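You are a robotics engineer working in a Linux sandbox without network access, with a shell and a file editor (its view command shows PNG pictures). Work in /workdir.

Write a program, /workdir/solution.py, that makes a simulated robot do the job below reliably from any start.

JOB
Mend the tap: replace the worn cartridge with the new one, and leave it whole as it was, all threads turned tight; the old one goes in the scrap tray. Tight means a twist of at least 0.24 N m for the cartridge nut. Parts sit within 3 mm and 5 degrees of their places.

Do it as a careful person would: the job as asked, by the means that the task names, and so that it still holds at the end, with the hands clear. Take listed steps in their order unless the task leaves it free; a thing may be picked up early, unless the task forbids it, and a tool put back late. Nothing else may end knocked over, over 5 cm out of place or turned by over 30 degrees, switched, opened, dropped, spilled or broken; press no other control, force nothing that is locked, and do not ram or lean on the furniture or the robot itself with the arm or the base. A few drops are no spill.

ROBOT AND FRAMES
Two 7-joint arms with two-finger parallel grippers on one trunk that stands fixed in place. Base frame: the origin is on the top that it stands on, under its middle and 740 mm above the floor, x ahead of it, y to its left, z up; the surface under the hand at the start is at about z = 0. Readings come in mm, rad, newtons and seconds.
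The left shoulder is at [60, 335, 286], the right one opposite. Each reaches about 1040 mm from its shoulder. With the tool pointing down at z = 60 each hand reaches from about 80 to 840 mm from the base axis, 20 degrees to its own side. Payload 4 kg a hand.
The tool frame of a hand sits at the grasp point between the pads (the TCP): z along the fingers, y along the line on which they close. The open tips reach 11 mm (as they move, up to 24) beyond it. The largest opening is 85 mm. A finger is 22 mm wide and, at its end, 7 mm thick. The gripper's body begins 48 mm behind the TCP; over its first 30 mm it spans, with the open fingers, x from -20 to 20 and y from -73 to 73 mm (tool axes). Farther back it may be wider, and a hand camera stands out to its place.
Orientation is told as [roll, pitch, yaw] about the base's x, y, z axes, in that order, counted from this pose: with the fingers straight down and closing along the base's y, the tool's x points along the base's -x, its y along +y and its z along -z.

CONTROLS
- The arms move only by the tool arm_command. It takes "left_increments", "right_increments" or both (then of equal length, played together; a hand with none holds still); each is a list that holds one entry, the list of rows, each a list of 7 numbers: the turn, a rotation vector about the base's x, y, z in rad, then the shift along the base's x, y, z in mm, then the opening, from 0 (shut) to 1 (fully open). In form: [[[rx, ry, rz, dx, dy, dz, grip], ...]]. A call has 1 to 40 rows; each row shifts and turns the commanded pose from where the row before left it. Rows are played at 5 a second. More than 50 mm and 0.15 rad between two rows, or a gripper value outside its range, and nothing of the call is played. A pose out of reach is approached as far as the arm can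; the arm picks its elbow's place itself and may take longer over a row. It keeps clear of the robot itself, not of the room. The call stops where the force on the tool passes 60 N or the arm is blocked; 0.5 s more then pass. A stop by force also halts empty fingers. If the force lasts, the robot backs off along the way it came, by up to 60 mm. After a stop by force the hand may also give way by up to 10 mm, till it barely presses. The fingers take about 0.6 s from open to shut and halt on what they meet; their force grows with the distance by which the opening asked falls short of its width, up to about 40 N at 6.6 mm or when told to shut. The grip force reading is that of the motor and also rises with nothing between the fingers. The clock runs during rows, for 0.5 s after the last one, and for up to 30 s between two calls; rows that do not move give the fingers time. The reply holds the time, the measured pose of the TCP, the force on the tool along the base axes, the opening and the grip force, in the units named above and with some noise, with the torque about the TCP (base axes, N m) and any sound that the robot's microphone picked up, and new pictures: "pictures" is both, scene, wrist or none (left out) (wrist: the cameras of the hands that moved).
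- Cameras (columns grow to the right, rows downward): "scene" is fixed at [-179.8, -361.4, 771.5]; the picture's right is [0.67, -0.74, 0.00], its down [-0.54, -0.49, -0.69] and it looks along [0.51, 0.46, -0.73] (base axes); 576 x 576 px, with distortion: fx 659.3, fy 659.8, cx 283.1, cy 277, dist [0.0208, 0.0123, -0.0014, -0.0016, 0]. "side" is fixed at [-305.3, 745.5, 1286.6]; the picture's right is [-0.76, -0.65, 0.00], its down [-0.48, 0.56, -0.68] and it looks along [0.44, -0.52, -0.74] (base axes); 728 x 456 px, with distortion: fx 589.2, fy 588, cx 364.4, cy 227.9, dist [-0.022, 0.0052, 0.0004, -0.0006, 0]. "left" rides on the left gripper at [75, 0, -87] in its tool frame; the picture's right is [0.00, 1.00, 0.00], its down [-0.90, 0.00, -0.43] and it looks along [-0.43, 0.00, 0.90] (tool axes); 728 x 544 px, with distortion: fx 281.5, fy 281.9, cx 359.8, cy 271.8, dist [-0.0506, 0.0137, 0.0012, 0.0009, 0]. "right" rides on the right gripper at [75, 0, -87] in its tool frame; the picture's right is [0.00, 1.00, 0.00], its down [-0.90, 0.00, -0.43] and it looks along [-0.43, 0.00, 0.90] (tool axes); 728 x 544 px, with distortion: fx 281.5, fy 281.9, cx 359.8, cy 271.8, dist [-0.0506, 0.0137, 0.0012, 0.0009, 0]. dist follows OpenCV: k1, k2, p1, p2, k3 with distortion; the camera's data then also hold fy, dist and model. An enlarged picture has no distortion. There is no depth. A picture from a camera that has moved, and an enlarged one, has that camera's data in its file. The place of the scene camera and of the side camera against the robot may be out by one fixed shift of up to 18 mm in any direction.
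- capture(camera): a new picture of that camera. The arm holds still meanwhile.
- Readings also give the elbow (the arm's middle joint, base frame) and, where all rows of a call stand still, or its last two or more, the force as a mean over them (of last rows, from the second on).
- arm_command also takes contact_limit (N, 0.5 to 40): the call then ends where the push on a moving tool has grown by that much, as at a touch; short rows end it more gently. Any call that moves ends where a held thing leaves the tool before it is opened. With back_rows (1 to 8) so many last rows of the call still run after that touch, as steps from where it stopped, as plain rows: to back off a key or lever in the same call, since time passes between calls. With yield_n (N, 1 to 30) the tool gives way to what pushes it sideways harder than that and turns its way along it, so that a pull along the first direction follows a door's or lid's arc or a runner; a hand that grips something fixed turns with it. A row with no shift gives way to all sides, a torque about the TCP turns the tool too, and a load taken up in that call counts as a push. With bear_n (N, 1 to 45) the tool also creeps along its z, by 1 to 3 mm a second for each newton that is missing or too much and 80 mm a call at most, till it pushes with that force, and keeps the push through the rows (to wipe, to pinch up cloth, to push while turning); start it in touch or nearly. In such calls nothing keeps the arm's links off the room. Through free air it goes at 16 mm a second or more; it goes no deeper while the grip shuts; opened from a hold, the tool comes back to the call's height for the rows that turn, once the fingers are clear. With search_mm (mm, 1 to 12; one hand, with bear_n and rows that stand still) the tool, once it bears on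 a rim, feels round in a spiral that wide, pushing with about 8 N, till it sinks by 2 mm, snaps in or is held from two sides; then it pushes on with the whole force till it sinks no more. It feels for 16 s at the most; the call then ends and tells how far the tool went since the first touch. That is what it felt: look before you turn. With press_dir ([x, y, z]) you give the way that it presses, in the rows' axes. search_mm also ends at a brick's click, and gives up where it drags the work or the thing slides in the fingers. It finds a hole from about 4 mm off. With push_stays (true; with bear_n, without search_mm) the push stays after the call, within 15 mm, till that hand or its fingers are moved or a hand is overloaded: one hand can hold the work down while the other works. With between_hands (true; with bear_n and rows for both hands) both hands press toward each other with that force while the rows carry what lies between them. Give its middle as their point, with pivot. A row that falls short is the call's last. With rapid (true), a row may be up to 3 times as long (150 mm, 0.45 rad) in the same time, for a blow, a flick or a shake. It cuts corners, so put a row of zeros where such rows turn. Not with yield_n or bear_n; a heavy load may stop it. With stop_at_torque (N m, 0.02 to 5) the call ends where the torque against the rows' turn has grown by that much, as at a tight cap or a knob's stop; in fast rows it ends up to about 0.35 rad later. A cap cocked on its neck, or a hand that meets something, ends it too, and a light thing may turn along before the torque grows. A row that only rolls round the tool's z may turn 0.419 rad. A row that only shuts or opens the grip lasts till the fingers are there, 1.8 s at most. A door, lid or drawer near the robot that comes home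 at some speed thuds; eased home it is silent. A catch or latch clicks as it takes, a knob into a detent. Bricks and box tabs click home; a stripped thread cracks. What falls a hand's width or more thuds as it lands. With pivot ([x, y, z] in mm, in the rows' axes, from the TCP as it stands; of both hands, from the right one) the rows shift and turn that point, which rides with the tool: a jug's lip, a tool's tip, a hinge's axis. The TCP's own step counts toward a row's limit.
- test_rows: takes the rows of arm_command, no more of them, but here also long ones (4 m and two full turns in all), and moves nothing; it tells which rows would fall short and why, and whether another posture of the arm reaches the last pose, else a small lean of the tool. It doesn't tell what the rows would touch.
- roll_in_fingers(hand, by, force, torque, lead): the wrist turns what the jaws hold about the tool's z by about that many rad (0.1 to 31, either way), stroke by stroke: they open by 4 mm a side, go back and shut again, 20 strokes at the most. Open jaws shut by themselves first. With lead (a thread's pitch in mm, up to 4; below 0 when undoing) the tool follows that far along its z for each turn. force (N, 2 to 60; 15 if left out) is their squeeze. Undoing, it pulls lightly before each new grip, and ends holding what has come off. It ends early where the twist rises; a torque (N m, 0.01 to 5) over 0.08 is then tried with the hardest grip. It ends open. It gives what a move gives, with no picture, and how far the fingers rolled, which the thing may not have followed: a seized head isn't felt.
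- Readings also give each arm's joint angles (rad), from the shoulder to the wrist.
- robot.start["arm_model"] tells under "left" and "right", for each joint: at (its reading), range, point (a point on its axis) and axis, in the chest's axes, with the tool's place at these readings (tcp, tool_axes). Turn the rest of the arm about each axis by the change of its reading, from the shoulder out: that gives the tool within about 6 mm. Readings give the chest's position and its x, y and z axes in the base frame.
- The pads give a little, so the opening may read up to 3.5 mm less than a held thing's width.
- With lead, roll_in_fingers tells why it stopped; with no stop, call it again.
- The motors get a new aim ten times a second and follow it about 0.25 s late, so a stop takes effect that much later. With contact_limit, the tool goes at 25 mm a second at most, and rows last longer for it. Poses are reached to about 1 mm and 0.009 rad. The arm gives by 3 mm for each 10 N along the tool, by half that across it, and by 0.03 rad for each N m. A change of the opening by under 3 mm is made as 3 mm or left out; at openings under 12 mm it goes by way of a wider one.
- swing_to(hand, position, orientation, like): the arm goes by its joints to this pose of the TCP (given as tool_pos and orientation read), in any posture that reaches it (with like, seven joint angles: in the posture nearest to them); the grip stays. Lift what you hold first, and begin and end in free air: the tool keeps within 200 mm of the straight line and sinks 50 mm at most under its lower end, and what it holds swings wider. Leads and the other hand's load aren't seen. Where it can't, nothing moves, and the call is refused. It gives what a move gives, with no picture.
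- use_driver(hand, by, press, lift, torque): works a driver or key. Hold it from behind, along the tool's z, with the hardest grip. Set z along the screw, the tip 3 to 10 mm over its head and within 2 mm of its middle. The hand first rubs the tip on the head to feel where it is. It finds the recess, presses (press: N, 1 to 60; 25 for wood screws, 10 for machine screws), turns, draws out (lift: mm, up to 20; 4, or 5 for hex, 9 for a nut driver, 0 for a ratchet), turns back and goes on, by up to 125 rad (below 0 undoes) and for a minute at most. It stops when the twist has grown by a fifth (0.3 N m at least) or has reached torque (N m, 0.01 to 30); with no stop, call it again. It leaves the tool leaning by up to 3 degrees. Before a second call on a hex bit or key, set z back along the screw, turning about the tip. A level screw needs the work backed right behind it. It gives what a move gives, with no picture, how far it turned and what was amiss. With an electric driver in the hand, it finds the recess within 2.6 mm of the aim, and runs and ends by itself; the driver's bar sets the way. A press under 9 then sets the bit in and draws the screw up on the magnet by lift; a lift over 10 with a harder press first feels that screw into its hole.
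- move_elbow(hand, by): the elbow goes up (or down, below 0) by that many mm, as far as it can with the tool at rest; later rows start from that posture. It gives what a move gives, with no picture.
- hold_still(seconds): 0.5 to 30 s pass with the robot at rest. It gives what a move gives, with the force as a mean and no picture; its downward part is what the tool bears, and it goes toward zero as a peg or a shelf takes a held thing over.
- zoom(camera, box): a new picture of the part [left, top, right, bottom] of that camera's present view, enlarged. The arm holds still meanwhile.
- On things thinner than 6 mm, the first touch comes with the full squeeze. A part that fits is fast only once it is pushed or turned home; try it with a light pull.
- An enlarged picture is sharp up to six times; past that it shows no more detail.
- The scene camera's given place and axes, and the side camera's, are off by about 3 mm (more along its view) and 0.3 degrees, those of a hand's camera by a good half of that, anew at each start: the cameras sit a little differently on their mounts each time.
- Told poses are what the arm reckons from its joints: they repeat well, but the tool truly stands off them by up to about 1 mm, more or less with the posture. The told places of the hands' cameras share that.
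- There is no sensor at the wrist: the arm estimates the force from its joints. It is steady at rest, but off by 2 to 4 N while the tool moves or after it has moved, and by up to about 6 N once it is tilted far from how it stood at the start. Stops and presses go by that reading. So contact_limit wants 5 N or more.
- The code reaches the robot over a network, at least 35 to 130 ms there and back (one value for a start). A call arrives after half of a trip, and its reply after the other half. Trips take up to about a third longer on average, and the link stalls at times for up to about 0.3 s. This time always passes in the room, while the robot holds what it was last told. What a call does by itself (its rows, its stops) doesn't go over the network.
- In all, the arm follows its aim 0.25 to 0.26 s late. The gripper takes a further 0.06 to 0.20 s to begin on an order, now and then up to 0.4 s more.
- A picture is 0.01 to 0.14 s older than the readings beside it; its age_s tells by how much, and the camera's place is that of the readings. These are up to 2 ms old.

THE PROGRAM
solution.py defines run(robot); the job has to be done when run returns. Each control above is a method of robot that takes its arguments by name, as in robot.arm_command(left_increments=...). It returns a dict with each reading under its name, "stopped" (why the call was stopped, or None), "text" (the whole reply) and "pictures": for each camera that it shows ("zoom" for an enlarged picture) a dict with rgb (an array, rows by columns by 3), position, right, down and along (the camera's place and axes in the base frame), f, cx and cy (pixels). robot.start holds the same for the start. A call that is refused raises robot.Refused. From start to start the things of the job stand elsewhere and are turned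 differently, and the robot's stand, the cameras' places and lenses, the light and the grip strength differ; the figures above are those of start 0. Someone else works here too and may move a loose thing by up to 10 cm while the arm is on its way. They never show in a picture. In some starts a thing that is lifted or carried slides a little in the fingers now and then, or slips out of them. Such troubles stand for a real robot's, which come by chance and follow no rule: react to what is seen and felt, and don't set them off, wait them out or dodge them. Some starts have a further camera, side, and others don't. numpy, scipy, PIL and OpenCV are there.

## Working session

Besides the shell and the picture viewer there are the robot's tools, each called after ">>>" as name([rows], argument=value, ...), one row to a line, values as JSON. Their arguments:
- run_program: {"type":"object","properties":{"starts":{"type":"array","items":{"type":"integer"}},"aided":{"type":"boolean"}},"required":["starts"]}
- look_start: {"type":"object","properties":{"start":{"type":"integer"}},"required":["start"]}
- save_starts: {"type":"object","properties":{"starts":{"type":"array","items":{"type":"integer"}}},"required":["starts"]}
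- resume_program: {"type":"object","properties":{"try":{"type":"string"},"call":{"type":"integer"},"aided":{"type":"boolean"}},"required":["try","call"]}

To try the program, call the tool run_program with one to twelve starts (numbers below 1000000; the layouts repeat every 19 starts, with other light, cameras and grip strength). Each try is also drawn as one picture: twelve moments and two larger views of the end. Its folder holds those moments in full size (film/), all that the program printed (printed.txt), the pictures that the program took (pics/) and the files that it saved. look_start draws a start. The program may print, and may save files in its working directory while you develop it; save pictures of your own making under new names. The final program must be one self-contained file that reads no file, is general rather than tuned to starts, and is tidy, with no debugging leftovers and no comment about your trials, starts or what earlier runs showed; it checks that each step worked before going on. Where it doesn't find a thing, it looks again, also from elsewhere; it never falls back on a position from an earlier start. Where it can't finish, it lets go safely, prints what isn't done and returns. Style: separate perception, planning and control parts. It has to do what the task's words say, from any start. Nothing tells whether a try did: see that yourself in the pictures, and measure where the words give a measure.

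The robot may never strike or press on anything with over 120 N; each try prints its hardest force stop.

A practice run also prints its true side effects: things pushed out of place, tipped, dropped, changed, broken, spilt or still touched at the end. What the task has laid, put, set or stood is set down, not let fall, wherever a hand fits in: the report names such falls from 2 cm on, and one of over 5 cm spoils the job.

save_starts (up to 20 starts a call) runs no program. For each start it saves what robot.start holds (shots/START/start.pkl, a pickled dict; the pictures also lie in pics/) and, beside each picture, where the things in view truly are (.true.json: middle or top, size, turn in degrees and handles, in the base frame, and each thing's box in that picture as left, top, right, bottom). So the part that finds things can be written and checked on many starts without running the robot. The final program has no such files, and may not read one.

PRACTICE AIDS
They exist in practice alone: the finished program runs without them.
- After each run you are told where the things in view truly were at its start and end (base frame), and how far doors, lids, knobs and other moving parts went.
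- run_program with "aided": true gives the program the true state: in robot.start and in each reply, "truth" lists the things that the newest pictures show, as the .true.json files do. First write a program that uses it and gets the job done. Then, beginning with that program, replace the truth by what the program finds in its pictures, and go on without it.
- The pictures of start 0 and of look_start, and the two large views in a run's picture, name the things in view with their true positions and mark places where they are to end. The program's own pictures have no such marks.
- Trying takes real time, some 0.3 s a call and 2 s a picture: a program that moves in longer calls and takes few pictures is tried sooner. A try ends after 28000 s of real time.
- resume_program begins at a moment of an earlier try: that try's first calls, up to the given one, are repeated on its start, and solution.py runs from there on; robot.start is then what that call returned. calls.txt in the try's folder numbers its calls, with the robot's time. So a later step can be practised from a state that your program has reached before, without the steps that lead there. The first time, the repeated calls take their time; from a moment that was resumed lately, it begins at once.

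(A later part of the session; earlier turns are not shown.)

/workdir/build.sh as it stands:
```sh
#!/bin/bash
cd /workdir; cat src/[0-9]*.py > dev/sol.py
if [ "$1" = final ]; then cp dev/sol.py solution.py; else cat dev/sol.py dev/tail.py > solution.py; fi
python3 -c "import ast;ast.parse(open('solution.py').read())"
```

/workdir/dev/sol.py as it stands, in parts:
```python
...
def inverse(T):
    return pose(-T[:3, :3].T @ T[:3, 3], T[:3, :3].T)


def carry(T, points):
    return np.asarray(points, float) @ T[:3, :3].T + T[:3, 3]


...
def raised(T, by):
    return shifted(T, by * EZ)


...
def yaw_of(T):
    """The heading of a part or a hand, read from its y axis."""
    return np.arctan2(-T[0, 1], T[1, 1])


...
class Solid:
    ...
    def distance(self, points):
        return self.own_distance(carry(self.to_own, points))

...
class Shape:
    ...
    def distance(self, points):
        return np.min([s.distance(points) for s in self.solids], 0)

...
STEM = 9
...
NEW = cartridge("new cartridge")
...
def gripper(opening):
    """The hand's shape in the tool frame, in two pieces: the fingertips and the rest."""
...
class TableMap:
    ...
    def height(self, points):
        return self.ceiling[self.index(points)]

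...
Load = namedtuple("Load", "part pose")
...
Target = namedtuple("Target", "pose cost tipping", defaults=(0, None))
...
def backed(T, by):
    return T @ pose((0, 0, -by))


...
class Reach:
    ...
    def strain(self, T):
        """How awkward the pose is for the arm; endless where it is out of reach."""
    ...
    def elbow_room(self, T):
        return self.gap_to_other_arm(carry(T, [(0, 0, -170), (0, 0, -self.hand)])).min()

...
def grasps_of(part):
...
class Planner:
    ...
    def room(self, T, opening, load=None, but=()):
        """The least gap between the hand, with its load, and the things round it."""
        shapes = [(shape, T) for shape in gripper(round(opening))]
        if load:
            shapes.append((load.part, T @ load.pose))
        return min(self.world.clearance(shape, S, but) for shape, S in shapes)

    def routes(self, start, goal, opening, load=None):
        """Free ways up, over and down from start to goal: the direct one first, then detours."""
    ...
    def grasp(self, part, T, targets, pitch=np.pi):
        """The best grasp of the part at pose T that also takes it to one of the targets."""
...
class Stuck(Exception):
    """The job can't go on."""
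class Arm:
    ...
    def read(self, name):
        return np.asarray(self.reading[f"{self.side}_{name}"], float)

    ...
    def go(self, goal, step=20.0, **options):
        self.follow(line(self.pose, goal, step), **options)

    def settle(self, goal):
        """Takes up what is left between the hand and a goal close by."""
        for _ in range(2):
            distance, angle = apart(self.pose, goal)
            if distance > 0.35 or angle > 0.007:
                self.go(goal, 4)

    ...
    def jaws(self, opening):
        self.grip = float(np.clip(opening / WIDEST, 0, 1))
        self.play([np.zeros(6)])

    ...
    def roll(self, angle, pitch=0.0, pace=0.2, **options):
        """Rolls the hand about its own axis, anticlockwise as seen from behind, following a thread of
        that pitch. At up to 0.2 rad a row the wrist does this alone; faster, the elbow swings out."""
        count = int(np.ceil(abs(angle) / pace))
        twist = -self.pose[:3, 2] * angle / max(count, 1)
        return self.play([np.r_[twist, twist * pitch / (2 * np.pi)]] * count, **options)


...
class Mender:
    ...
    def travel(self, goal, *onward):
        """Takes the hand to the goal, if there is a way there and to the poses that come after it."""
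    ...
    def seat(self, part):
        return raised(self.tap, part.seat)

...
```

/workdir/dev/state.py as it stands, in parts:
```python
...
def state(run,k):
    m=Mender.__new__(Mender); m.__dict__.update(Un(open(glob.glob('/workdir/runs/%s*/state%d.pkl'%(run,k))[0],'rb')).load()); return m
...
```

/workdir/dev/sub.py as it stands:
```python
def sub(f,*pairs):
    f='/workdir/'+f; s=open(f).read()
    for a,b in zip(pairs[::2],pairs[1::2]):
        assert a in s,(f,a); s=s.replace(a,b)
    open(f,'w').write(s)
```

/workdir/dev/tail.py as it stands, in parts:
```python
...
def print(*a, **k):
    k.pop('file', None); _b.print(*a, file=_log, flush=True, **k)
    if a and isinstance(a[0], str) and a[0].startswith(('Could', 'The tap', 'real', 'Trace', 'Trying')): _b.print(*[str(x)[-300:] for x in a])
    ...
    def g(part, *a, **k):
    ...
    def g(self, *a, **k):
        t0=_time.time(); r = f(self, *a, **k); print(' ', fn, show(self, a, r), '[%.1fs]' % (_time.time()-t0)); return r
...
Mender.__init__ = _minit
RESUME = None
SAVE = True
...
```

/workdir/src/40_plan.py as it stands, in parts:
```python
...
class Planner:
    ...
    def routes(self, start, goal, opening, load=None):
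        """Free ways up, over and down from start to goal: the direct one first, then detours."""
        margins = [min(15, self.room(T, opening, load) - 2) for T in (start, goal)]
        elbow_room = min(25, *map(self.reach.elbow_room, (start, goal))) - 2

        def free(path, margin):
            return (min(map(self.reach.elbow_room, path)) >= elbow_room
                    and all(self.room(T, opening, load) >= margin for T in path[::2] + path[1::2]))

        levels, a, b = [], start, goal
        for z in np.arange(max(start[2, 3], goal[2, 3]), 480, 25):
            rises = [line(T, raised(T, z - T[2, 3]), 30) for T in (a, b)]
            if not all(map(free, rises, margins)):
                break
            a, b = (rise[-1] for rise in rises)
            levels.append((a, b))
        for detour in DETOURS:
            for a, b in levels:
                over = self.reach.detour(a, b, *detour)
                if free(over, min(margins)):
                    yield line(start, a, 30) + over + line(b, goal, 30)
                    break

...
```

```bash
cd /workdir; for r in 53 55; do echo "=== $r"; grep -n -B22 -A8 "Trying" runs/035_start$r/log.txt | cut -c1-200; done
```

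```text
=== 53
171-    t259 l arm_ {} (230.34 -42.73 64.67|y110.2 t0.0) w40.0 F[-1.4 -0.4  1.8] q[ 1.24  0.59  0.14  1.97 -0.13  0.6   0.21]  
172-    t260 l arm_ {} (230.44 -42.63 64.68|y110.2 t0.4) w24.0 F[-1.5 -0.5  0.8] q[ 1.23  0.59  0.13  1.97 -0.14  0.59  0.22]  
173-    t263 l arm_ {} (229.64 -42.43 124.38|y110.2 t0.4) w24.0 F[-0.4 -1.4 -1.8] q[ 1.26  0.47  0.18  1.91 -0.13  0.77  0.21]  
174-  #23 held NEW (229.08 -40.73 56.54|y-138.6 t0.8) s=0.75 moved [-1.22  0.1   3.78] [ 0.04 -0.69  1.38] [0.3s]
175-    t268 l arm_ {} (319.17 120.59 215.71|y-111.2 t0.9) w24.0 F[-2.2 -1.8  0.4] q[ 1.36  0.21  0.79  2.01 -0.15  0.99 -1.69]  
176-  #24 held NEW (319.15 118.32 146.90|y0.4 t0.0) s=0.72 moved [-0.06  0.01  0.12] [-0.    0.17 -0.53] [0.3s]
177-    t270 l arm_ {'contact_limit': 12} (319.89 120.42 201.20|y-111.7 t1.0) w24.0 F[-2.6 -1.6 -0.8] q[ 1.34  0.22  0.78  2.04 -0.18  0.94 -1.66]  
178-  #25 held NEW (320.31 119.79 132.87|y-0.2 t0.0) s=0.73 moved [ 0.01 -0.   -0.02] [0.01 0.04 0.1 ] [0.3s]
179-    t271 l arm_ {} (320.23 120.07 201.84|y-111.3 t0.5) w24.0 F[-2.3 -0.7 -0.4] q[ 1.33  0.23  0.78  2.03 -0.19  0.95 -1.65]  
180-    t272 l arm_ {} (320.62 119.26 201.34|y-112.0 t1.2) w24.0 F[-2.5 -0.8 -0.9] q[ 1.34  0.23  0.78  2.04 -0.17  0.93 -1.66]  
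181-    t275 l arm_ {'contact_limit': 6} (320.02 119.16 182.74|y-112.0 t0.7) w24.0 F[-4.3 -1.6 -1.1] q[ 1.31  0.26  0.76  2.08 -0.22  0.88 -1.61] stopped in row 12 (left hand): the force on the tool c
182-  lower_to 27.17 (320.12 117.84 114.17|y-0.4 t0.0) [4.4s]
183-    t276 l arm_ {} (320.82 119.36 202.44|y-112.0 t1.0) w24.0 F[-2.4  0.7 -1.4] q[ 1.33  0.23  0.77  2.03 -0.18  0.95 -1.66]  
184-    t277 l arm_ {'contact_limit': 12} (319.82 119.77 201.44|y-111.5 t0.6) w24.0 F[-2.3  0.7 -1. ] q[ 1.32  0.22  0.77  2.05 -0.18  0.94 -1.65]  
185-  #26 held NEW (320.20 118.43 132.41|y0.4 t0.3) s=0.73 moved [-0.03  0.    0.06] [ 0.02 -0.03 -0.22] [0.3s]
186-    t278 l arm_ {} (320.32 120.02 201.63|y-111.9 t0.9) w24.0 F[-2.5  0.4 -0.9] q[ 1.33  0.23  0.77  2.04 -0.17  0.95 -1.66]  
187-    t283 l arm_ {'contact_limit': 8} (320.22 119.52 155.13|y-111.9 t0.6) w24.0 F[-1.1 -2.7  1.2] q[ 1.26  0.32  0.72  2.12 -0.28  0.8  -1.55]  
188-  lower_to -0.50 (320.00 118.37 86.50|y-0.1 t0.0) [7.4s]
189-    t284 l arm_ {} (320.32 120.72 153.93|y-111.9 t0.7) w40.4 F[-1.1 -0.9 -1.2] q[ 1.25  0.32  0.72  2.12 -0.28  0.79 -1.55]  
190-    t286 l arm_ {} (319.62 119.92 214.53|y-111.9 t0.6) w40.4 F[-1.6 -1.  -1.4] q[ 1.33  0.2   0.76  2.01 -0.15  0.98 -1.68]  
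191-    t287 l arm_ {} (320.22 120.52 213.43|y-111.9 t0.6) w60.4 F[-1.7 -0.9 -1.6] q[ 1.32  0.2   0.76  2.02 -0.15  0.98 -1.68]  
192-  #27 near NEW (319.61 118.46 84.14|y-3.7 t0.4) s=0.71  [0.2s]
193:Trying again: the new cartridge is not in its seat.
194-    t288 l arm_ {} (319.86 120.10 213.50|y-112.0 t0.6) w68.4 F[-1.7 -0.8 -1.6] q[ 1.32  0.2   0.76  2.02 -0.15  0.98 -1.68]  
195-    t289 l arm_ {} (319.26 119.50 260.40|y-112.0 t0.6) w68.4 F[-1.  -0.1 -0.5] q[ 1.36  0.12  0.76  1.92 -0.08  1.13 -1.76]  
196-  grasp ('NEW', ('w9 p0 c0.2', '(320.17 118.30 162.92|y176.3 t0.4)')) [0.2s]
197-    t293 l arm_ {} (319.37 119.07 223.10|y176.5 t0.4) w68.4 F[-0.8 -0.9  0.3] q[ 1.22  0.18  0.64  1.98 -0.13  1.02 -0.46]  
198-    t294 l arm_ {} (319.27 118.87 222.40|y176.5 t0.4) w25.2 F[-1.5 -0.7  0.3] q[ 1.22  0.18  0.64  1.98 -0.13  1.02 -0.46]  
199-  #28 near NEW (319.25 119.20 83.88|y-0.1 t0.2) s=0.75  [0.2s]
200-    t295 l arm_ {} (319.82 118.32 194.52|y179.7 t0.1) w25.2 F[-2.3  0.1 -0.3] q[ 1.21  0.23  0.63  2.04 -0.16  0.92 -0.48]  
201-    t297 l arm_ {'contact_limit': 9} (318.93 118.62 162.92|y-179.8 t0.0) w25.2 F[-1.  -1.9 -0.8] q[ 1.17  0.29  0.61  2.1  -0.22  0.82 -0.44]  
=== 55
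158-    t261 l arm_ {'contact_limit': 12} (181.04 -166.07 84.38|y81.4 t0.4) w23.6 F[-0.6  0.   1.2] q[ 1.04  0.78 -0.48  1.58  0.43  0.89  0.04]  
159-  #20 held WORN (181.34 -164.27 16.90|y-43.7 t0.1) s=0.70 moved [ 0.25 -0.01 -0.51] [ 0.06 -0.11  0.03] [0.3s]
160-    t262 l arm_ {} (181.17 -165.92 84.23|y80.8 t1.1) w23.6 F[0.9 1.1 0.8] q[ 1.02  0.77 -0.49  1.59  0.43  0.87  0.05]  
161-    t263 l arm_ {} (181.28 -166.43 83.43|y81.3 t0.7) w23.6 F[0.5 0.  0.7] q[ 1.03  0.78 -0.49  1.58  0.43  0.89  0.05]  
162-    t265 l arm_ {'contact_limit': 6} (181.27 -166.73 70.32|y81.3 t0.9) w23.6 F[-0.6  0.8  1.4] q[ 1.04  0.79 -0.47  1.6   0.45  0.84  0.03]  
163-  lower_to -1.51 (181.85 -165.50 2.49|y-43.7 t0.0) [2.8s]
164-    t266 l arm_ {} (181.37 -166.73 70.32|y81.3 t0.9) w39.6 F[-0.7  0.9  1.7] q[ 1.04  0.79 -0.47  1.6   0.45  0.84  0.03]  
165-    t268 l arm_ {} (180.87 -165.63 129.92|y81.3 t0.9) w39.6 F[-0.1  0.6 -0.6] q[ 1.02  0.7  -0.52  1.55  0.4   0.98  0.07]  
166-  #21 standing WORN (181.88 -166.86 4.00|y-43.3 t0.0) s=0.58  [0.4s]
167-== step 4 done (put the worn cartridge in the scrap tray) call 180 t=268
168-  grasp ('NEW', ('w24 p15 c0.5', '(443.21 -115.60 68.27|y-129.9 t165.0)')) [1.6s]
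169-    t276 l arm_ {} (455.92 -103.96 127.09|y-130.1 t164.8) w39.6 F[-0.1  0.3  0.3] q[ 0.7   0.81  0.01  1.26 -0.3   1.09 -1.42]  
170-    t276 l arm_ {} (455.52 -103.66 126.90|y-130.1 t164.9) w39.6 F[ 0.  -0.2  0.5] q[ 0.7   0.81  0.01  1.26 -0.3   1.09 -1.42]  
171-  #22 standing NEW (440.30 -119.85 -0.00|y-5.2 t0.0) s=0.60  [0.4s]
172-    t278 l arm_ {} (449.37 -110.48 99.45|y-132.4 t165.1) w39.6 F[ 1.2 -0.7  1.8] q[ 0.7   0.85 -0.    1.26 -0.3   1.05 -1.39]  
173-    t280 l arm_ {'contact_limit': 9} (442.97 -116.08 67.25|y-132.9 t165.1) w39.6 F[-0.3  0.1  1.7] q[ 0.72  0.9  -0.01  1.29 -0.31  0.98 -1.37]  
174-    t281 l arm_ {} (443.97 -115.08 68.65|y-132.9 t165.1) w39.6 F[-1.1 -1.2  0.1] q[ 0.72  0.9  -0.01  1.29 -0.3   0.98 -1.37]  
175-    t282 l arm_ {} (444.17 -116.38 68.25|y-132.9 t165.1) w39.6 F[-1.   0.8  0.7] q[ 0.72  0.9  -0.01  1.29 -0.3   0.99 -1.37]  
176-    t283 l arm_ {} (444.27 -116.38 68.15|y-132.4 t165.1) w24.0 F[-1.3 -0.3  0.6] q[ 0.72  0.9  -0.01  1.29 -0.31  0.98 -1.38]  
177-    t285 l arm_ {} (444.27 -116.88 127.65|y-132.4 t165.1) w24.0 F[ 0.7 -0.5 -0.1] q[ 0.71  0.82 -0.03  1.23 -0.27  1.1  -1.44]  
178-  #23 held NEW (438.59 -123.20 56.75|y-6.3 t1.6) s=0.64 moved [-1.61  0.04  3.01] [ 0.02 -1.62  1.15] [0.3s]
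179-  travel failed (444.20 -116.77 127.38|y-132.4 t165.1) -> (331.56 -63.52 216.24|y-126.1 t166.7) routes 0 every row is in reach [0.0s]
180:Trying again: the new cartridge can't be put there as it is held.
181-    t288 l arm_ {} (443.80 -116.27 187.58|y-132.4 t165.1) w24.0 F[ 0.  -0.5 -0.6] q[ 0.71  0.76 -0.02  1.15 -0.26  1.25 -1.47]  
182-  parking (96, [(319, 100, 3.9), (159, 0, 4.0), (399, 240, 4.1)]) [0.1s]
183-    t292 l arm_ {} (336.54 88.03 129.48|y143.7 t166.5) w23.6 F[-1.3  0.   1.5] q[ 0.51  0.56 -0.29  1.8   0.14  1.05 -0.22]  
184-  #24 held NEW (328.02 92.83 58.36|y-89.3 t2.3) s=0.67 moved [-0.8  -0.05  0.87] [-0.01 -2.11 -0.88] [0.3s]
185-    t295 l arm_ {'contact_limit': 12} (324.27 96.16 83.36|y143.3 t168.9) w23.6 F[-1.5  0.5  2.9] q[ 0.52  0.59 -0.27  1.93  0.17  0.84 -0.25]  
186-  #25 held NEW (319.49 99.83 11.76|y-90.5 t0.0) s=0.66 moved [ 0.01 -0.   -0.03] [0.07 0.08 0.63] [0.3s]
187-    t296 l arm_ {} (324.45 96.05 83.70|y143.2 t168.9) w23.6 F[-1.5  0.6  2.9] q[ 0.52  0.59 -0.27  1.93  0.17  0.84 -0.25]  
188-    t297 l arm_ {} (324.35 96.84 83.30|y144.2 t168.5) w23.6 F[-1.6  0.3  1.6] q[ 0.52  0.59 -0.27  1.93  0.17  0.85 -0.26]  
```

```bash
cd /workdir; for r in 50 54; do echo "=== $r"; grep -n -B8 -A14 "slipped" runs/035_start$r/log.txt | cut -c1-200; done
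```

```text
=== 50
184-    t322 r arm_ {} (239.41 117.66 124.66|y-80.5 t0.0) w40.3 F[-1.2  0.  -0.5] q[ 1.43  0.62  0.38  1.66 -0.28  0.91  0.8 ]  
185-  #25 standing NEW (240.09 117.58 -0.00|y104.4 t0.0) s=0.72  [0.3s]
186-    t323 r arm_ {} (240.11 117.76 96.79|y-83.0 t0.3) w40.3 F[ 0.4 -0.6 -0.8] q[ 1.43  0.67  0.38  1.68 -0.3   0.86  0.77]  
187-    t325 r arm_ {'contact_limit': 9} (240.60 116.95 65.39|y-83.0 t0.5) w40.3 F[ 0.3 -0.1 -0.6] q[ 1.41  0.71  0.35  1.72 -0.32  0.76  0.79]  
188-    t326 r arm_ {} (240.11 118.15 64.49|y-83.0 t0.1) w40.3 F[ 0.6 -0.3  0.6] q[ 1.4   0.72  0.34  1.71 -0.33  0.77  0.79]  
189-    t327 r arm_ {} (240.01 117.16 64.89|y-83.5 t0.3) w40.3 F[0.2 1.9 2. ] q[ 1.41  0.72  0.35  1.71 -0.32  0.78  0.78]  
190-    t328 r arm_ {} (240.11 117.36 65.29|y-83.4 t0.1) w23.8 F[0.3 1.3 2. ] q[ 1.41  0.72  0.35  1.71 -0.32  0.78  0.78]  
191-    t331 r arm_ {} (239.71 117.36 125.59|y-83.4 t0.1) w0.0 F[ 1.1 -0.1 -2.9] q[ 1.44  0.62  0.39  1.66 -0.28  0.93  0.75] stopped in row 10 (right hand): the held thing left the tool; the commande
192:Trying again: the new cartridge has slipped out of the fingers.
193-    t332 r arm_ {} (239.61 117.06 125.59|y-83.4 t0.1) w30.0 F[ 1.2 -0.3 -2.9] q[ 1.44  0.62  0.39  1.66 -0.28  0.93  0.74]  
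194-    t333 r arm_ {} (239.91 117.16 185.99|y-83.4 t0.1) w30.0 F[ 0.3 -0.4 -0.8] q[ 1.45  0.54  0.41  1.57 -0.23  1.08  0.7 ]  
195-    t335 r arm_ {} (240.01 117.16 185.69|y-83.4 t0.1) w85.0 F[ 0.2 -0.3 -0.8] q[ 1.45  0.54  0.41  1.57 -0.23  1.08  0.7 ]  
196-    t340 r arm_ {} (270.38 269.23 320.69|y28.8 t0.0) w85.0 F[-0.1 -0.1 -0.7] q[ 1.23  0.91  0.01  0.38 -0.    1.85  2.41]  
197-    t345 r arm_ {} (270.89 269.75 320.18|y-108.9 t0.4) w85.0 F[-0.2  0.5  0.6] q[ 1.28  0.92  0.3   0.38 -0.25  1.87  0.07]  
198-    t349 r arm_ {} (268.42 269.80 320.49|y113.4 t0.3) w85.0 F[ 1.5 -0.4  0.4] q[ 1.35  0.92  0.58  0.4  -0.47  1.87 -2.28]  
199-    t352 r arm_ {} (242.41 123.55 144.59|y111.1 t0.2) w85.0 F[-0.8  0.  -0.9] q[ 1.56  0.63  0.59  1.62 -0.41  1.01 -2.04]  
200-    t357 r arm_ {} (242.13 124.05 144.65|y-111.2 t0.0) w85.0 F[ 0.6  0.  -0.5] q[ 1.18  0.59 -0.02  1.6   0.01  0.95  0.  ]  
201-    t361 r arm_ {} (241.82 123.98 145.37|y3.5 t0.2) w85.0 F[1.1 0.7 0. ] q[ 0.85  0.65 -0.54  1.59  0.39  1.    1.69]  
202-  #26 anyhow NEW (239.68 116.96 -0.49|y107.8 t0.2) s=0.68  [1.1s]
203-  grasp ('NEW', ('w24 p0 c0.0', '(239.68 116.96 64.95|y-79.7 t0.0)')) [0.3s]
204-    t366 r arm_ {} (240.02 117.29 125.08|y-79.8 t0.2) w85.0 F[ 0.  -0.5  0.1] q[ 1.07  0.61 -0.18  1.65  0.13  0.89  0.46]  
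205-    t367 r arm_ {} (240.12 117.19 125.18|y-79.7 t0.1) w40.3 F[-0.1 -0.5  0. ] q[ 1.06  0.61 -0.18  1.65  0.13  0.89  0.46]  
206-  #27 standing NEW (239.15 117.26 -0.00|y104.8 t0.0) s=0.73  [0.4s]
=== 54
288-    t448 l arm_ {} (418.87 280.98 87.40|y172.4 t0.3) w60.0 F[ 1.  -1.4 -0.4] q[ 0.31  0.48  0.23  2.1  -0.18  0.59  0.18]  
289-  #38 standing LEVER (418.32 280.00 0.00|y-0.1 t0.0) s=0.67  [0.4s]
290-    t449 l arm_ {} (418.45 279.59 59.71|y172.4 t0.1) w60.0 F[ 0.8 -1.6  0.3] q[ 0.29  0.54  0.2   2.12 -0.21  0.5   0.21]  
291-    t451 l arm_ {'contact_limit': 9} (418.85 280.59 26.30|y172.5 t0.2) w60.0 F[ 0.2 -0.7  0.9] q[ 0.24  0.62  0.15  2.14 -0.25  0.39  0.24]  
292-    t452 l arm_ {} (417.65 279.79 27.10|y172.4 t0.2) w60.0 F[ 0.5 -0.9  0.4] q[ 0.25  0.62  0.15  2.15 -0.25  0.39  0.24]  
293-    t453 l arm_ {} (418.65 280.29 27.11|y172.4 t0.0) w60.0 F[ 0.6 -0.8  0.4] q[ 0.26  0.62  0.16  2.14 -0.24  0.4   0.23]  
294-    t454 l arm_ {} (418.65 280.39 27.11|y172.4 t0.0) w44.4 F[ 0.5 -0.5  0.4] q[ 0.26  0.62  0.16  2.14 -0.24  0.4   0.23]  
295-    t456 l arm_ {} (418.95 280.49 82.50|y172.4 t0.0) w8.0 F[-0.5 -1.1 -0.2] q[ 0.3   0.49  0.22  2.1  -0.19  0.57  0.18] stopped in row 10 (left hand): the held thing left the tool; the commanded 
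296:Trying again: the lever has slipped out of the fingers.
297-    t458 l arm_ {} (418.85 280.49 82.20|y172.4 t0.0) w30.0 F[-0.2 -1.4 -0.2] q[ 0.3   0.49  0.22  2.1  -0.19  0.57  0.18]  
298-    t459 l arm_ {} (418.45 280.69 142.50|y172.4 t0.0) w30.0 F[-1.2 -1.5 -0.3] q[ 0.34  0.36  0.26  2.04 -0.13  0.76  0.13]  
299-    t461 l arm_ {} (418.55 280.79 142.40|y172.4 t0.0) w85.0 F[-1.2 -1.6 -0.1] q[ 0.34  0.36  0.26  2.04 -0.13  0.76  0.13]  
300-    t467 l arm_ {} (322.35 18.19 328.80|y-8.3 t0.3) w85.0 F[-0.3  0.4 -1.4] q[ 0.61  0.26 -0.35  1.5   0.09  1.4   2.33]  
301-    t472 l arm_ {} (321.36 16.98 330.52|y129.2 t0.4) w85.0 F[ 1.3 -1.6 -1.5] q[ 0.89  0.24  0.02  1.51 -0.    1.41  0.02]  
302-    t477 l arm_ {} (321.38 16.79 331.05|y-93.2 t0.5) w85.0 F[ 0.2 -1.4 -0.1] q[ 1.13  0.24  0.33  1.51 -0.07  1.41 -2.31]  
303-    t485 l arm_ {} (423.36 295.30 144.77|y59.1 t0.0) w85.0 F[ 0.7 -1.6 -0.3] q[ 0.22  0.36  0.17  2.02 -0.08  0.78  2.11]  
304-    t489 l arm_ {} (421.51 294.97 145.43|y173.8 t0.1) w85.0 F[ 1.4 -2.6  0.3] q[ 0.61  0.4   0.69  2.04 -0.34  0.82  0.38]  
305-    t494 l arm_ {} (422.32 295.57 144.85|y-48.5 t0.0) w85.0 F[ 0.7 -1.3 -0.3] q[ 0.97  0.68  1.35  2.05 -0.78  1.07 -1.54]  
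306-  #39 anyhow LEVER (425.43 304.62 -0.59|y0.1 t2.0) s=0.56  [1.4s]
307-  grasp ('LEVER', ('w45 p0 c0.0', '(425.43 304.62 26.79|y172.6 t0.0)')) [0.1s]
308-    t498 l move {'by': 300} (420.68 297.17 144.86|y-48.5 t0.2) w85.0 F[-0.4 -1.3 -0.4] q[ 0.53  0.38  0.58  2.04 -0.29  0.8  -2.08]  ['left hand out of reach, approached as far as the arm can: row
309-    t502 l arm_ {} (428.49 303.63 86.55|y172.4 t0.2) w85.0 F[-0.2 -1.   0.1] q[ 0.05  0.48 -0.02  2.08  0.02  0.58  0.04]  
310-    t503 l arm_ {} (428.29 303.63 86.55|y172.4 t0.2) w61.2 F[-0.1 -1.  -0.1] q[ 0.05  0.48 -0.02  2.08  0.02  0.58  0.04]  
```

```bash
cd /workdir; cat > /tmp/a.py <<'EOF'
import sys; sys.path.insert(0,'/workdir/dev')
from state import *
m=state('035_start55',4); pl=m.planner; w=m.world
T=w.places[NEW]; g=pl.grasp(NEW,T,[Target(m.seat(NEW))],0.3); print(g.width,g.pitch)
hand=T@g.pose; load=Load(NEW,inverse(g.pose)); del w.places[NEW]
start=raised(hand,60); goal=backed(m.seat(NEW)@g.pose,60)
print(start[:3,3],goal[:3,3])
for S in (start,goal):
    print([round(pl.room(raised(S,z),24,load),1) for z in range(0,260,20)])
    print([round(pl.reach.elbow_room(raised(S,z)),1) for z in range(0,260,20)])
print(len(list(pl.routes(start,goal,24,load))))
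for z in range(0,200,20):
    S=raised(start,z); print(z,{n:round(float(sh.distance(carry(inverse(P),carry(S,gripper(24)[1].skin))).min()),1) for n,sh,P in [(k,getattr(sol,k),w.places[getattr(sol,k)]) for k in ('SPOUT','LEAFLET','OTHER_HAND')]}, (carry(S,gripper(24)[1].skin)[:,2]-w.table.height(carry(S,gripper(24)[1].skin))).min())
EOF
python3 /tmp/a.py
```

```text
24 0.2617993877991494
[ 443.21 -115.6   128.27] [331.86 -63.35 213.23]
[np.float64(14.1), np.float64(8.8), np.float64(8.7), np.float64(11.8), np.float64(23.7), np.float64(32.0), np.float64(32.0), np.float64(32.0), np.float64(32.0), np.float64(32.0), np.float64(32.0), np.float64(32.0), np.float64(32.0)]
[np.float64(340.2), np.float64(340.2), np.float64(340.2), np.float64(340.2), np.float64(340.2), np.float64(340.2), np.float64(340.2), np.float64(340.2), np.float64(340.2), np.float64(340.2), np.float64(340.2), np.float64(340.2), np.float64(340.2)]
[np.float64(20.0), np.float64(32.0), np.float64(32.0), np.float64(32.0), np.float64(32.0), np.float64(32.0), np.float64(32.0), np.float64(32.0), np.float64(32.0), np.float64(32.0), np.float64(32.0), np.float64(32.0), np.float64(32.0)]
[np.float64(284.4), np.float64(284.4), np.float64(284.4), np.float64(284.4), np.float64(284.4), np.float64(284.4), np.float64(284.4), np.float64(284.4), np.float64(284.4), np.float64(284.4), np.float64(284.4), np.float64(284.4), np.float64(284.4)]
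0
0 {'SPOUT': 21.8, 'LEAFLET': 83.4, 'OTHER_HAND': 538.0} 137.40514072030308
20 {'SPOUT': 37.8, 'LEAFLET': 92.7, 'OTHER_HAND': 530.1} 157.40514072030308
40 {'SPOUT': 56.3, 'LEAFLET': 101.9, 'OTHER_HAND': 522.8} 177.40514072030308
60 {'SPOUT': 74.5, 'LEAFLET': 111.2, 'OTHER_HAND': 516.2} 197.40514072030308
80 {'SPOUT': 93.0, 'LEAFLET': 120.4, 'OTHER_HAND': 510.2} 217.40514072030308
100 {'SPOUT': 111.8, 'LEAFLET': 129.6, 'OTHER_HAND': 505.0} 237.40514072030308
120 {'SPOUT': 130.6, 'LEAFLET': 138.9, 'OTHER_HAND': 499.8} 257.40514072030305
140 {'SPOUT': 149.7, 'LEAFLET': 148.1, 'OTHER_HAND': 494.6} 277.4051407203031
160 {'SPOUT': 168.7, 'LEAFLET': 157.3, 'OTHER_HAND': 489.6} 297.4051407203031
180 {'SPOUT': 187.9, 'LEAFLET': 167.2, 'OTHER_HAND': 485.3} 317.4051407203031
```

```bash
cd /workdir; python3 - <<'EOF'
import sys,re; sys.path.insert(0,'dev')
from sub import sub
sub('src/40_plan.py',
'''            if not all(map(free, rises, margins)):
''','''            if not all(map(free, rises, np.minimum(margins, 5))):
''')
EOF
./build.sh; python3 /tmp/a.py | sed -n 7p; rm -rf runs/00* runs/01* runs/02[0-7]*; du -sh runs
```

```text
12
16G	runs
```

>>> run_program(starts=[59,60,61,62,63,64,65])

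```text
start 59: the program ran to its end; ended at 508 s after 326 calls; force stops 0; side effects: none; picture: runs/036_start59/film.png
truly, at the start (base frame, mm): new cartridge middle [555.0, -47.0, 34.0], turned 108.0 degrees; dome cover middle [320.0, 120.0, 134.0], turned -90.0 degrees; tap lever middle [289.0, 120.0, 160.0], turned -90.0 degrees; scrap top [188.0, -75.0, 4.0], turned -111.0 degrees; leaflet middle [650.0, 306.0, 133.0], turned -85.0 degrees
truly, at the end (base frame, mm): new cartridge middle [320.0, 120.0, 121.0], turned -88.0 degrees; dome cover middle [320.0, 120.0, 134.0], turned -90.0 degrees; tap lever middle [289.0, 121.0, 160.0], turned -91.0 degrees; worn cartridge middle [188.0, -75.0, 38.0], turned -20.0 degrees; scrap top [188.0, -75.0, 4.0], turned -111.0 degrees; scrap tray middle [188.0, -75.0, 15.0], turned -111.0 degrees; leaflet middle [650.0, 306.0, 133.0], turned -85.0 degrees
The tap is mended.
real 907s cpu 35s calls 238 mem 447 MB

start 60: the program ran to its end; ended at 486 s after 315 calls; force stops 0; side effects: none; picture: runs/036_start60/film.png
truly, at the start (base frame, mm): new cartridge middle [441.0, -275.0, 34.0], turned 19.0 degrees; dome cover middle [354.0, -184.0, 134.0], turned -45.0 degrees; tap lever middle [331.0, -206.0, 160.0], turned -45.0 degrees; scrap top [264.0, -486.0, 4.0], turned -63.0 degrees; scrap tray middle [264.0, -486.0, 15.0], turned -63.0 degrees; leaflet middle [390.0, 123.0, 133.0], turned -31.0 degrees
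truly, at the end (base frame, mm): new cartridge middle [354.0, -184.0, 121.0], turned -45.0 degrees; dome cover middle [354.0, -184.0, 134.0], turned -45.0 degrees; tap lever middle [331.0, -206.0, 160.0], turned -45.0 degrees; worn cartridge middle [263.0, -488.0, 38.0], turned -17.0 degrees; scrap top [264.0, -486.0, 4.0], turned -63.0 degrees; leaflet middle [390.0, 123.0, 133.0], turned -31.0 degrees; scrap tray middle [264.0, -486.0, 15.0], turned -63.0 degrees
The tap is mended.
real 909s cpu 38s calls 231 mem 459 MB

start 61: the program ran to its end; ended at 622 s after 394 calls; force stops 0; side effects: none; picture: runs/036_start61/film.png
truly, at the start (base frame, mm): new cartridge middle [499.0, -266.0, 34.0], turned 74.0 degrees; dome cover middle [270.0, -30.0, 134.0], turned -90.0 degrees; tap lever middle [239.0, -30.0, 160.0], turned -90.0 degrees; scrap top [53.0, -142.0, 4.0], turned -105.0 degrees; leaflet middle [582.0, 164.0, 133.0], turned -79.0 degrees
truly, at the end (base frame, mm): new cartridge middle [270.0, -30.0, 121.0], turned -87.0 degrees; dome cover middle [270.0, -30.0, 134.0], turned -81.0 degrees; tap lever middle [239.0, -29.0, 160.0], turned -91.0 degrees; worn cartridge middle [53.0, -141.0, 38.0], turned -61.0 degrees; scrap top [53.0, -142.0, 4.0], turned -105.0 degrees; scrap tray middle [53.0, -142.0, 15.0], turned -105.0 degrees; leaflet middle [582.0, 164.0, 133.0], turned -79.0 degrees
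Trying again: the cartridge nut is not where it was.
Trying again: the lever has slipped out of the fingers.
The tap is mended.
real 1088s cpu 49s calls 273 mem 460 MB

start 62: the program ran to its end; ended at 568 s after 355 calls; force stops 0; side effects: none; picture: runs/036_start62/film.png
truly, at the start (base frame, mm): new cartridge middle [339.0, -117.0, 34.0], turned 54.0 degrees; dome cover middle [320.0, 20.0, 134.0], turned -90.0 degrees; tap lever middle [289.0, 20.0, 160.0], turned -90.0 degrees; scrap top [149.0, -21.0, 4.0], turned -72.0 degrees; leaflet middle [575.0, 222.0, 133.0], turned -98.0 degrees
truly, at the end (base frame, mm): new cartridge middle [320.0, 20.0, 121.0], turned -91.0 degrees; cartridge nut middle [320.0, 20.0, 130.0], turned -113.0 degrees; dome cover middle [320.0, 20.0, 134.0], turned -96.0 degrees; tap lever middle [289.0, 19.0, 160.0], turned -89.0 degrees; worn cartridge middle [149.0, -23.0, 38.0], turned -118.0 degrees; scrap top [149.0, -21.0, 4.0], turned -72.0 degrees; scrap tray middle [149.0, -21.0, 15.0], turned -72.0 degrees; leaflet middle [575.0, 222.0, 133.0], turned -98.0 degrees
Trying again: the new cartridge is not where it was.
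The tap is mended.
real 1004s cpu 45s calls 247 mem 477 MB

start 63: the program ran to its end; ended at 486 s after 322 calls; force stops 0; side effects: none; picture: runs/036_start63/film.png
truly, at the start (base frame, mm): new cartridge middle [272.0, -8.0, 34.0], turned -170.0 degrees; dome cover middle [320.0, 120.0, 134.0], turned -90.0 degrees; tap lever middle [289.0, 120.0, 160.0], turned -90.0 degrees; scrap top [194.0, -139.0, 4.0], turned -63.0 degrees
truly, at the end (base frame, mm): new cartridge middle [320.0, 120.0, 121.0], turned -91.0 degrees; dome cover middle [320.0, 120.0, 134.0], turned -91.0 degrees; tap lever middle [289.0, 120.0, 160.0], turned -91.0 degrees; worn cartridge middle [195.0, -141.0, 38.0], turned -105.0 degrees; scrap top [194.0, -139.0, 4.0], turned -63.0 degrees; leaflet middle [563.0, 340.0, 133.0], turned -83.0 degrees; scrap tray middle [194.0, -139.0, 15.0], turned -63.0 degrees
The tap is mended.
real 903s cpu 34s calls 236 mem 450 MB

start 64: the program ran to its end; ended at 480 s after 323 calls; force stops 0; side effects: none; picture: runs/036_start64/film.png
truly, at the start (base frame, mm): new cartridge middle [526.0, -124.0, 34.0], turned 44.0 degrees; dome cover middle [320.0, 120.0, 134.0], turned -90.0 degrees; tap lever middle [289.0, 120.0, 160.0], turned -90.0 degrees; scrap top [163.0, -150.0, 4.0], turned -78.0 degrees
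truly, at the end (base frame, mm): new cartridge middle [320.0, 120.0, 121.0], turned -91.0 degrees; cartridge nut middle [320.0, 120.0, 130.0], turned -117.0 degrees; dome cover middle [320.0, 120.0, 134.0], turned -91.0 degrees; tap lever middle [289.0, 120.0, 160.0], turned -90.0 degrees; worn cartridge middle [164.0, -151.0, 38.0], turned -120.0 degrees; scrap top [163.0, -150.0, 4.0], turned -78.0 degrees; scrap tray middle [163.0, -150.0, 15.0], turned -78.0 degrees; leaflet middle [624.0, 337.0, 133.0], turned -102.0 degrees
The tap is mended.
real 887s cpu 34s calls 237 mem 462 MB

start 65: the program ran to its end; ended at 667 s after 427 calls; force stops 0; side effects: none; picture: runs/036_start65/film.png
truly, at the start (base frame, mm): new cartridge middle [250.0, -147.0, 17.0], turned -138.0 degrees; dome cover middle [240.0, 71.0, 134.0], turned -135.0 degrees; tap lever middle [218.0, 93.0, 160.0], turned -135.0 degrees; scrap top [84.0, 164.0, 4.0], turned -114.0 degrees; leaflet middle [623.0, -31.0, 133.0], turned -141.0 degrees
truly, at the end (base frame, mm): new cartridge middle [241.0, 70.0, 121.0], turned -135.0 degrees; cartridge nut middle [240.0, 71.0, 130.0], turned -161.0 degrees; dome cover middle [240.0, 71.0, 134.0], turned -135.0 degrees; tap lever middle [218.0, 93.0, 160.0], turned -135.0 degrees; worn cartridge middle [85.0, 163.0, 38.0], turned -156.0 degrees; scrap top [84.0, 164.0, 4.0], turned -114.0 degrees; scrap tray middle [84.0, 164.0, 15.0], turned -114.0 degrees; leaflet middle [623.0, -31.0, 133.0], turned -141.0 degrees; pine offcut middle [226.0, -424.0, 10.0], turned -136.0 degrees
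Trying again: the new cartridge is not where it was.
Trying again: the new cartridge is not in its seat.
The tap is mended.
real 1173s cpu 64s calls 302 mem 482 MB
```

```bash
cd /workdir; grep -n -B16 -A3 "not in its seat" runs/036_start65/log.txt | cut -c1-200; grep -h "near NEW" runs/03[2-6]*/log.txt | cut -c1-100; grep "== step 5" runs/036_start61/log.txt; grep -B14 "== step 5" runs/036_start61/log.txt | cut -c1-170
```

```text
241-  #34 held NEW (240.55 70.96 133.53|y-45.9 t0.0) s=0.69 moved [ 0.05 -0.   -0.11] [ 0.04 -0.    0.97] [0.3s]
242-    t430 l arm_ {} (241.86 69.94 199.88|y84.0 t0.6) w24.1 F[ 0.6 -0.4  1.4] q[ 0.37  0.22 -0.69  2.05  0.17  0.92  0.53]  
243-    t430 l arm_ {} (240.06 69.25 198.39|y84.4 t0.2) w24.1 F[ 0.6 -0.9  1.7] q[ 0.39  0.22 -0.68  2.05  0.18  0.92  0.5 ]  
244-    t433 l arm_ {'contact_limit': 6} (240.66 70.55 182.18|y84.5 t0.6) w24.1 F[0.5 0.9 1.2] q[ 0.39  0.25 -0.67  2.09  0.2   0.86  0.49] stopped in row 11 (left hand): the force on the tool changed
245-  lower_to 28.83 (240.81 70.99 115.83|y-44.8 t0.0) [4.4s]
246-    t435 l arm_ {} (240.06 69.95 198.98|y84.5 t0.6) w24.1 F[1.1 0.9 1.5] q[ 0.37  0.22 -0.68  2.06  0.17  0.91  0.52]  
247-    t436 l arm_ {'contact_limit': 12} (241.46 69.55 198.97|y84.5 t0.6) w24.1 F[1.1 1.1 1.1] q[ 0.37  0.23 -0.68  2.05  0.16  0.93  0.53]  
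248-  #35 held NEW (240.50 70.25 132.80|y-43.4 t0.0) s=0.68 moved [ 0.05  0.01 -0.06] [ 0.04 -0.17 -1.45] [0.3s]
249-    t437 l arm_ {} (240.94 70.51 199.10|y83.0 t0.7) w24.1 F[1.1 0.6 1.1] q[ 0.37  0.22 -0.69  2.06  0.17  0.91  0.55]  
250-    t437 l arm_ {} (240.84 70.20 200.20|y82.5 t0.7) w24.1 F[0.8 0.7 1. ] q[ 0.36  0.22 -0.69  2.05  0.17  0.92  0.56]  
251-    t443 l arm_ {'contact_limit': 8} (240.84 70.50 150.90|y82.9 t0.8) w24.1 F[-0.3  1.1  3.4] q[ 0.43  0.32 -0.64  2.14  0.26  0.75  0.46]  
252-  lower_to -2.40 (240.81 70.88 84.60|y-45.0 t0.0) [8.9s]
253-    t444 l arm_ {} (240.84 70.40 150.90|y82.9 t0.8) w40.3 F[ 0.4 -0.4  0.1] q[ 0.43  0.32 -0.64  2.14  0.26  0.75  0.46]  
254-    t446 l arm_ {} (241.54 70.80 209.90|y82.9 t0.8) w40.3 F[ 1.5  0.6 -0.7] q[ 0.35  0.2  -0.69  2.03  0.14  0.95  0.58]  
255-    t447 l arm_ {} (241.64 70.70 209.70|y82.9 t0.8) w60.4 F[ 1.4  0.8 -0.5] q[ 0.35  0.2  -0.69  2.03  0.14  0.95  0.58]  
256-  #36 near NEW (241.28 70.43 85.53|y-48.5 t0.3) s=0.68  [0.2s]
257:Trying again: the new cartridge is not in its seat.
258-    t448 l arm_ {} (242.07 71.02 209.71|y82.9 t0.7) w68.3 F[ 1.4  0.7 -0.6] q[ 0.35  0.2  -0.69  2.03  0.14  0.95  0.58]  
259-    t449 l arm_ {} (242.07 71.42 260.91|y83.0 t0.8) w68.3 F[0.4 1.3 1.3] q[ 0.3   0.12 -0.7   1.93  0.07  1.12  0.66]  
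260-  grasp ('NEW', ('w9 p0 c0.2', '(240.93 70.59 164.32|y131.5 t0.3)')) [0.3s]
  #28 near NEW (320.89 120.62 87.64|y-0.7 t0.1) s=0.66  [0.2s]
  #22 near NEW (445.76 -292.03 3.81|y108.4 t29.5) s=0.72  [0.3s]
  #27 near NEW (352.94 -184.31 85.50|y45.5 t0.2) s=0.73  [0.2s]
  #26 near NEW (319.77 118.58 86.27|y-1.0 t0.5) s=0.70  [0.2s]
  #22 near NEW (226.01 -120.35 13.93|y-47.9 t88.2) s=0.79  [0.2s]
  #31 near NEW (240.71 69.65 85.77|y-43.7 t0.3) s=0.71  [0.1s]
  #26 near NEW (270.69 270.42 86.37|y2.3 t0.1) s=0.73  [0.2s]
  #26 near NEW (319.12 120.47 85.76|y-1.2 t0.1) s=0.68  [0.1s]
  #26 near NEW (354.06 -183.40 86.21|y45.0 t0.2) s=0.71  [0.3s]
  #31 near NEW (270.54 270.06 86.03|y1.8 t0.1) s=0.75  [0.2s]
  #27 near NEW (319.61 118.46 84.14|y-3.7 t0.4) s=0.71  [0.2s]
  #28 near NEW (319.25 119.20 83.88|y-0.1 t0.2) s=0.75  [0.2s]
  #32 near NEW (319.89 118.97 84.12|y-0.4 t0.1) s=0.76  [0.2s]
  #26 near NEW (318.14 19.98 85.95|y-1.3 t0.2) s=0.69  [0.2s]
  #31 near NEW (318.39 -79.94 84.73|y-0.3 t0.1) s=0.68  [0.2s]
  #26 near NEW (352.19 -183.96 85.51|y44.8 t0.4) s=0.71  [0.2s]
  #26 near NEW (319.29 20.07 85.26|y0.9 t0.5) s=0.72  [0.2s]
  #26 near NEW (319.50 120.64 86.47|y0.1 t0.2) s=0.71  [0.2s]
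  #27 near NEW (319.52 119.75 86.77|y1.9 t0.1) s=0.73  [0.2s]
  #22 near NEW (446.70 -291.14 5.13|y108.4 t29.6) s=0.72  [0.2s]
  #26 near NEW (355.07 -183.46 87.67|y45.7 t0.4) s=0.74  [0.2s]
  #26 near NEW (268.70 -28.86 87.18|y3.2 t0.2) s=0.69  [0.2s]
  #31 near NEW (320.78 20.22 85.23|y-0.1 t0.1) s=0.70  [0.2s]
  #27 near NEW (319.00 120.28 86.64|y-0.0 t0.3) s=0.70  [0.2s]
  #22 near NEW (526.50 -123.68 -1.61|y132.5 t0.6) s=0.71  [0.2s]
  #26 near NEW (321.00 120.41 85.41|y-0.6 t0.3) s=0.69  [0.2s]
  #22 near NEW (219.03 -123.01 8.90|y-48.0 t86.7) s=0.09  [0.2s]
  #25 near NEW (268.84 -163.47 14.87|y-51.1 t88.0) s=0.70  [0.2s]
  #36 near NEW (241.28 70.43 85.53|y-48.5 t0.3) s=0.68  [0.2s]
  #37 near NEW (241.08 70.15 85.73|y-46.3 t0.2) s=0.74  [0.2s]
  #40 near NEW (241.48 70.68 85.56|y-44.0 t0.1) s=0.74  [0.2s]
== step 5 done (put in the new cartridge) call 199 t=306
    t284 r arm_ {} (498.80 -264.83 64.49|y141.3 t0.0) w24.1 F[0.  1.3 1.1] q[ 0.23  0.64  0.13  1.85 -0.13  0.65 -0.7 ]  
    t287 r arm_ {} (499.30 -265.53 124.09|y141.3 t0.1) w24.1 F[-0.3  0.8 -1.6] q[ 0.24  0.53  0.15  1.8  -0.1   0.82 -0.72]  
  #23 held NEW (498.89 -265.00 58.91|y161.4 t1.0) s=0.71 moved [-0.68 -0.02  0.49] [-0.11 -1.02  2.4 ] [0.3s]
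    t294 r arm_ {} (270.81 -29.74 212.19|y-20.4 t0.8) w23.5 F[-1.   0.9  1.5] q[ 0.39  0.34 -0.72  1.87  0.25  1.03  1.57]  
  #24 held NEW (270.36 -29.68 146.93|y8.8 t0.0) s=0.69 moved [-0.15 -0.04  0.09] [ 0.08  0.4  -9.15] [0.4s]
    t296 r arm_ {'contact_limit': 12} (269.83 -29.49 198.00|y-28.9 t0.6) w23.5 F[0.6 1.1 0.6] q[ 0.43  0.35 -0.67  1.91  0.25  0.97  1.42]  
  #25 held NEW (269.31 -29.42 133.01|y1.3 t0.0) s=0.69 moved [-0.03 -0.01  0.12] [ 0.02  0.17 -1.03] [0.3s]
    t297 r arm_ {} (269.69 -29.47 198.20|y-30.4 t0.6) w23.5 F[0.3 0.9 0.8] q[ 0.43  0.35 -0.67  1.91  0.25  0.97  1.4 ]  
    t303 r arm_ {'contact_limit': 6} (269.99 -29.17 151.20|y-29.9 t0.6) w23.5 F[0.  2.  2.5] q[ 0.48  0.43 -0.63  1.98  0.32  0.83  1.34]  
  lower_to -0.99 (269.74 -29.06 86.01|y0.4 t0.0) [7.0s]
    t304 r arm_ {} (269.99 -29.17 151.10|y-29.9 t0.6) w39.1 F[0.  2.1 1.8] q[ 0.48  0.43 -0.63  1.98  0.32  0.83  1.34]  
    t305 r arm_ {} (270.09 -30.07 211.70|y-29.9 t0.6) w39.1 F[-0.2  1.3 -1.2] q[ 0.41  0.33 -0.69  1.89  0.23  1.01  1.42]  
    t306 r arm_ {} (270.09 -29.97 211.40|y-29.9 t0.6) w60.5 F[-0.2  1.5 -1.2] q[ 0.42  0.33 -0.68  1.89  0.23  1.01  1.42]  
  #26 near NEW (268.70 -28.86 87.18|y3.2 t0.2) s=0.69  [0.2s]
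== step 5 done (put in the new cartridge) call 199 t=306
```

```bash
cd /workdir; cp solution.py /tmp/sol_keep.py; sed "s|^RESUME = None|RESUME = ('/workdir/runs/036_start61', 5)|" dev/tail.py > /tmp/tail.py; cat dev/sol.py /tmp/tail.py > solution.py; cat >> solution.py <<'EOF'
def _exp(self):
    arm=self.arm
    def tr(tag):
        r=self.robot.capture(camera=arm.side); t=[x for x in r['truth'] if 'new' in str(x.get('name',x))]
        _b.print(tag, 'hand yaw %.1f'%np.degrees(yaw_of(arm.pose)), arm.read('moment'), str(t)[:300])
    tr('start')
    g=min((g for g in grasps_of(NEW) if g.width==STEM and g.pitch==0 and g.reserve>2), key=lambda g: g.cost+arm.reach.strain(self.seat(NEW)@g.pose))
    hand=self.seat(NEW)@g.pose
    self.travel(backed(hand,60),hand); arm.jaws(25); arm.go(hand,5); arm.settle(hand); arm.jaws(0); tr('gripped')
    for a in (0.25,-0.5):
        _b.print(arm.roll(a,0,0.02,stop_at_torque=0.15)); tr('rolled')
    raise Stuck('done')
Mender.fasten=_exp
EOF
```

```text
(no output)
```

>>> resume_program(try="036_start61", call=199, aided=true)

```text
start 61: the program ran to its end; ended at 323 s after 14 calls; force stops 0; side effects: tp new is still touched; picture: runs/037_start61/film.png
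truly, at the start (base frame, mm): new cartridge middle [499.0, -266.0, 34.0], turned 74.0 degrees; dome cover middle [270.0, -30.0, 134.0], turned -90.0 degrees; tap lever middle [239.0, -30.0, 160.0], turned -90.0 degrees; scrap top [53.0, -142.0, 4.0], turned -105.0 degrees; leaflet middle [582.0, 164.0, 133.0], turned -79.0 degrees
truly, at the end (base frame, mm): new cartridge middle [270.0, -30.0, 254.0], turned -95.0 degrees; cartridge nut middle [210.0, 171.0, 8.0], turned -91.0 degrees; dome cover middle [428.0, -469.0, 9.0], turned -141.0 degrees; tap lever middle [343.0, 154.0, 16.0], turned -59.0 degrees; worn cartridge middle [53.0, -141.0, 38.0], turned -61.0 degrees; scrap top [53.0, -142.0, 4.0], turned -105.0 degrees; scrap tray middle [53.0, -142.0, 15.0], turned -105.0 degrees; leaflet middle [582.0, 164.0, 133.0], turned -79.0 degrees
start hand yaw -29.8 [-0.25 -0.15 -0.13] [{'name': 'new cartridge', 'centre': [270.0, -30.0, 121.0], 'size': [35.0, 35.0, 68.0], 'yaw': -87.0, 'tilt': 0, 'foot_top_z': [87.0, 155.0]}]
gripped hand yaw -89.9 [ 0.   -0.26  0.06] [{'name': 'new cartridge', 'centre': [270.0, -30.0, 121.0], 'size': [35.0, 35.0, 68.0], 'yaw': -89.0, 'tilt': 0, 'foot_top_z': [87.0, 155.0]}]
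stopped in row 6 (right hand): the torque grew by the amount asked; the commanded pose is now the measured one
rolled hand yaw -85.5 [ 0.   -0.2   0.03] [{'name': 'new cartridge', 'centre': [270.0, -30.0, 121.0], 'size': [35.0, 35.0, 68.0], 'yaw': -86.0, 'tilt': 0, 'foot_top_z': [87.0, 155.0]}]
stopped in row 10 (right hand): the torque grew by the amount asked; the commanded pose is now the measured one
rolled hand yaw -95.0 [ 0.06 -0.25  0.05] [{'name': 'new cartridge', 'centre': [270.0, -30.0, 121.0], 'size': [35.0, 35.0, 68.0], 'yaw': -94.0, 'tilt': 0, 'foot_top_z': [87.0, 155.0]}]
Could not screw the nut tight: done.
real 33s cpu 1s calls 9 mem 138 MB
```

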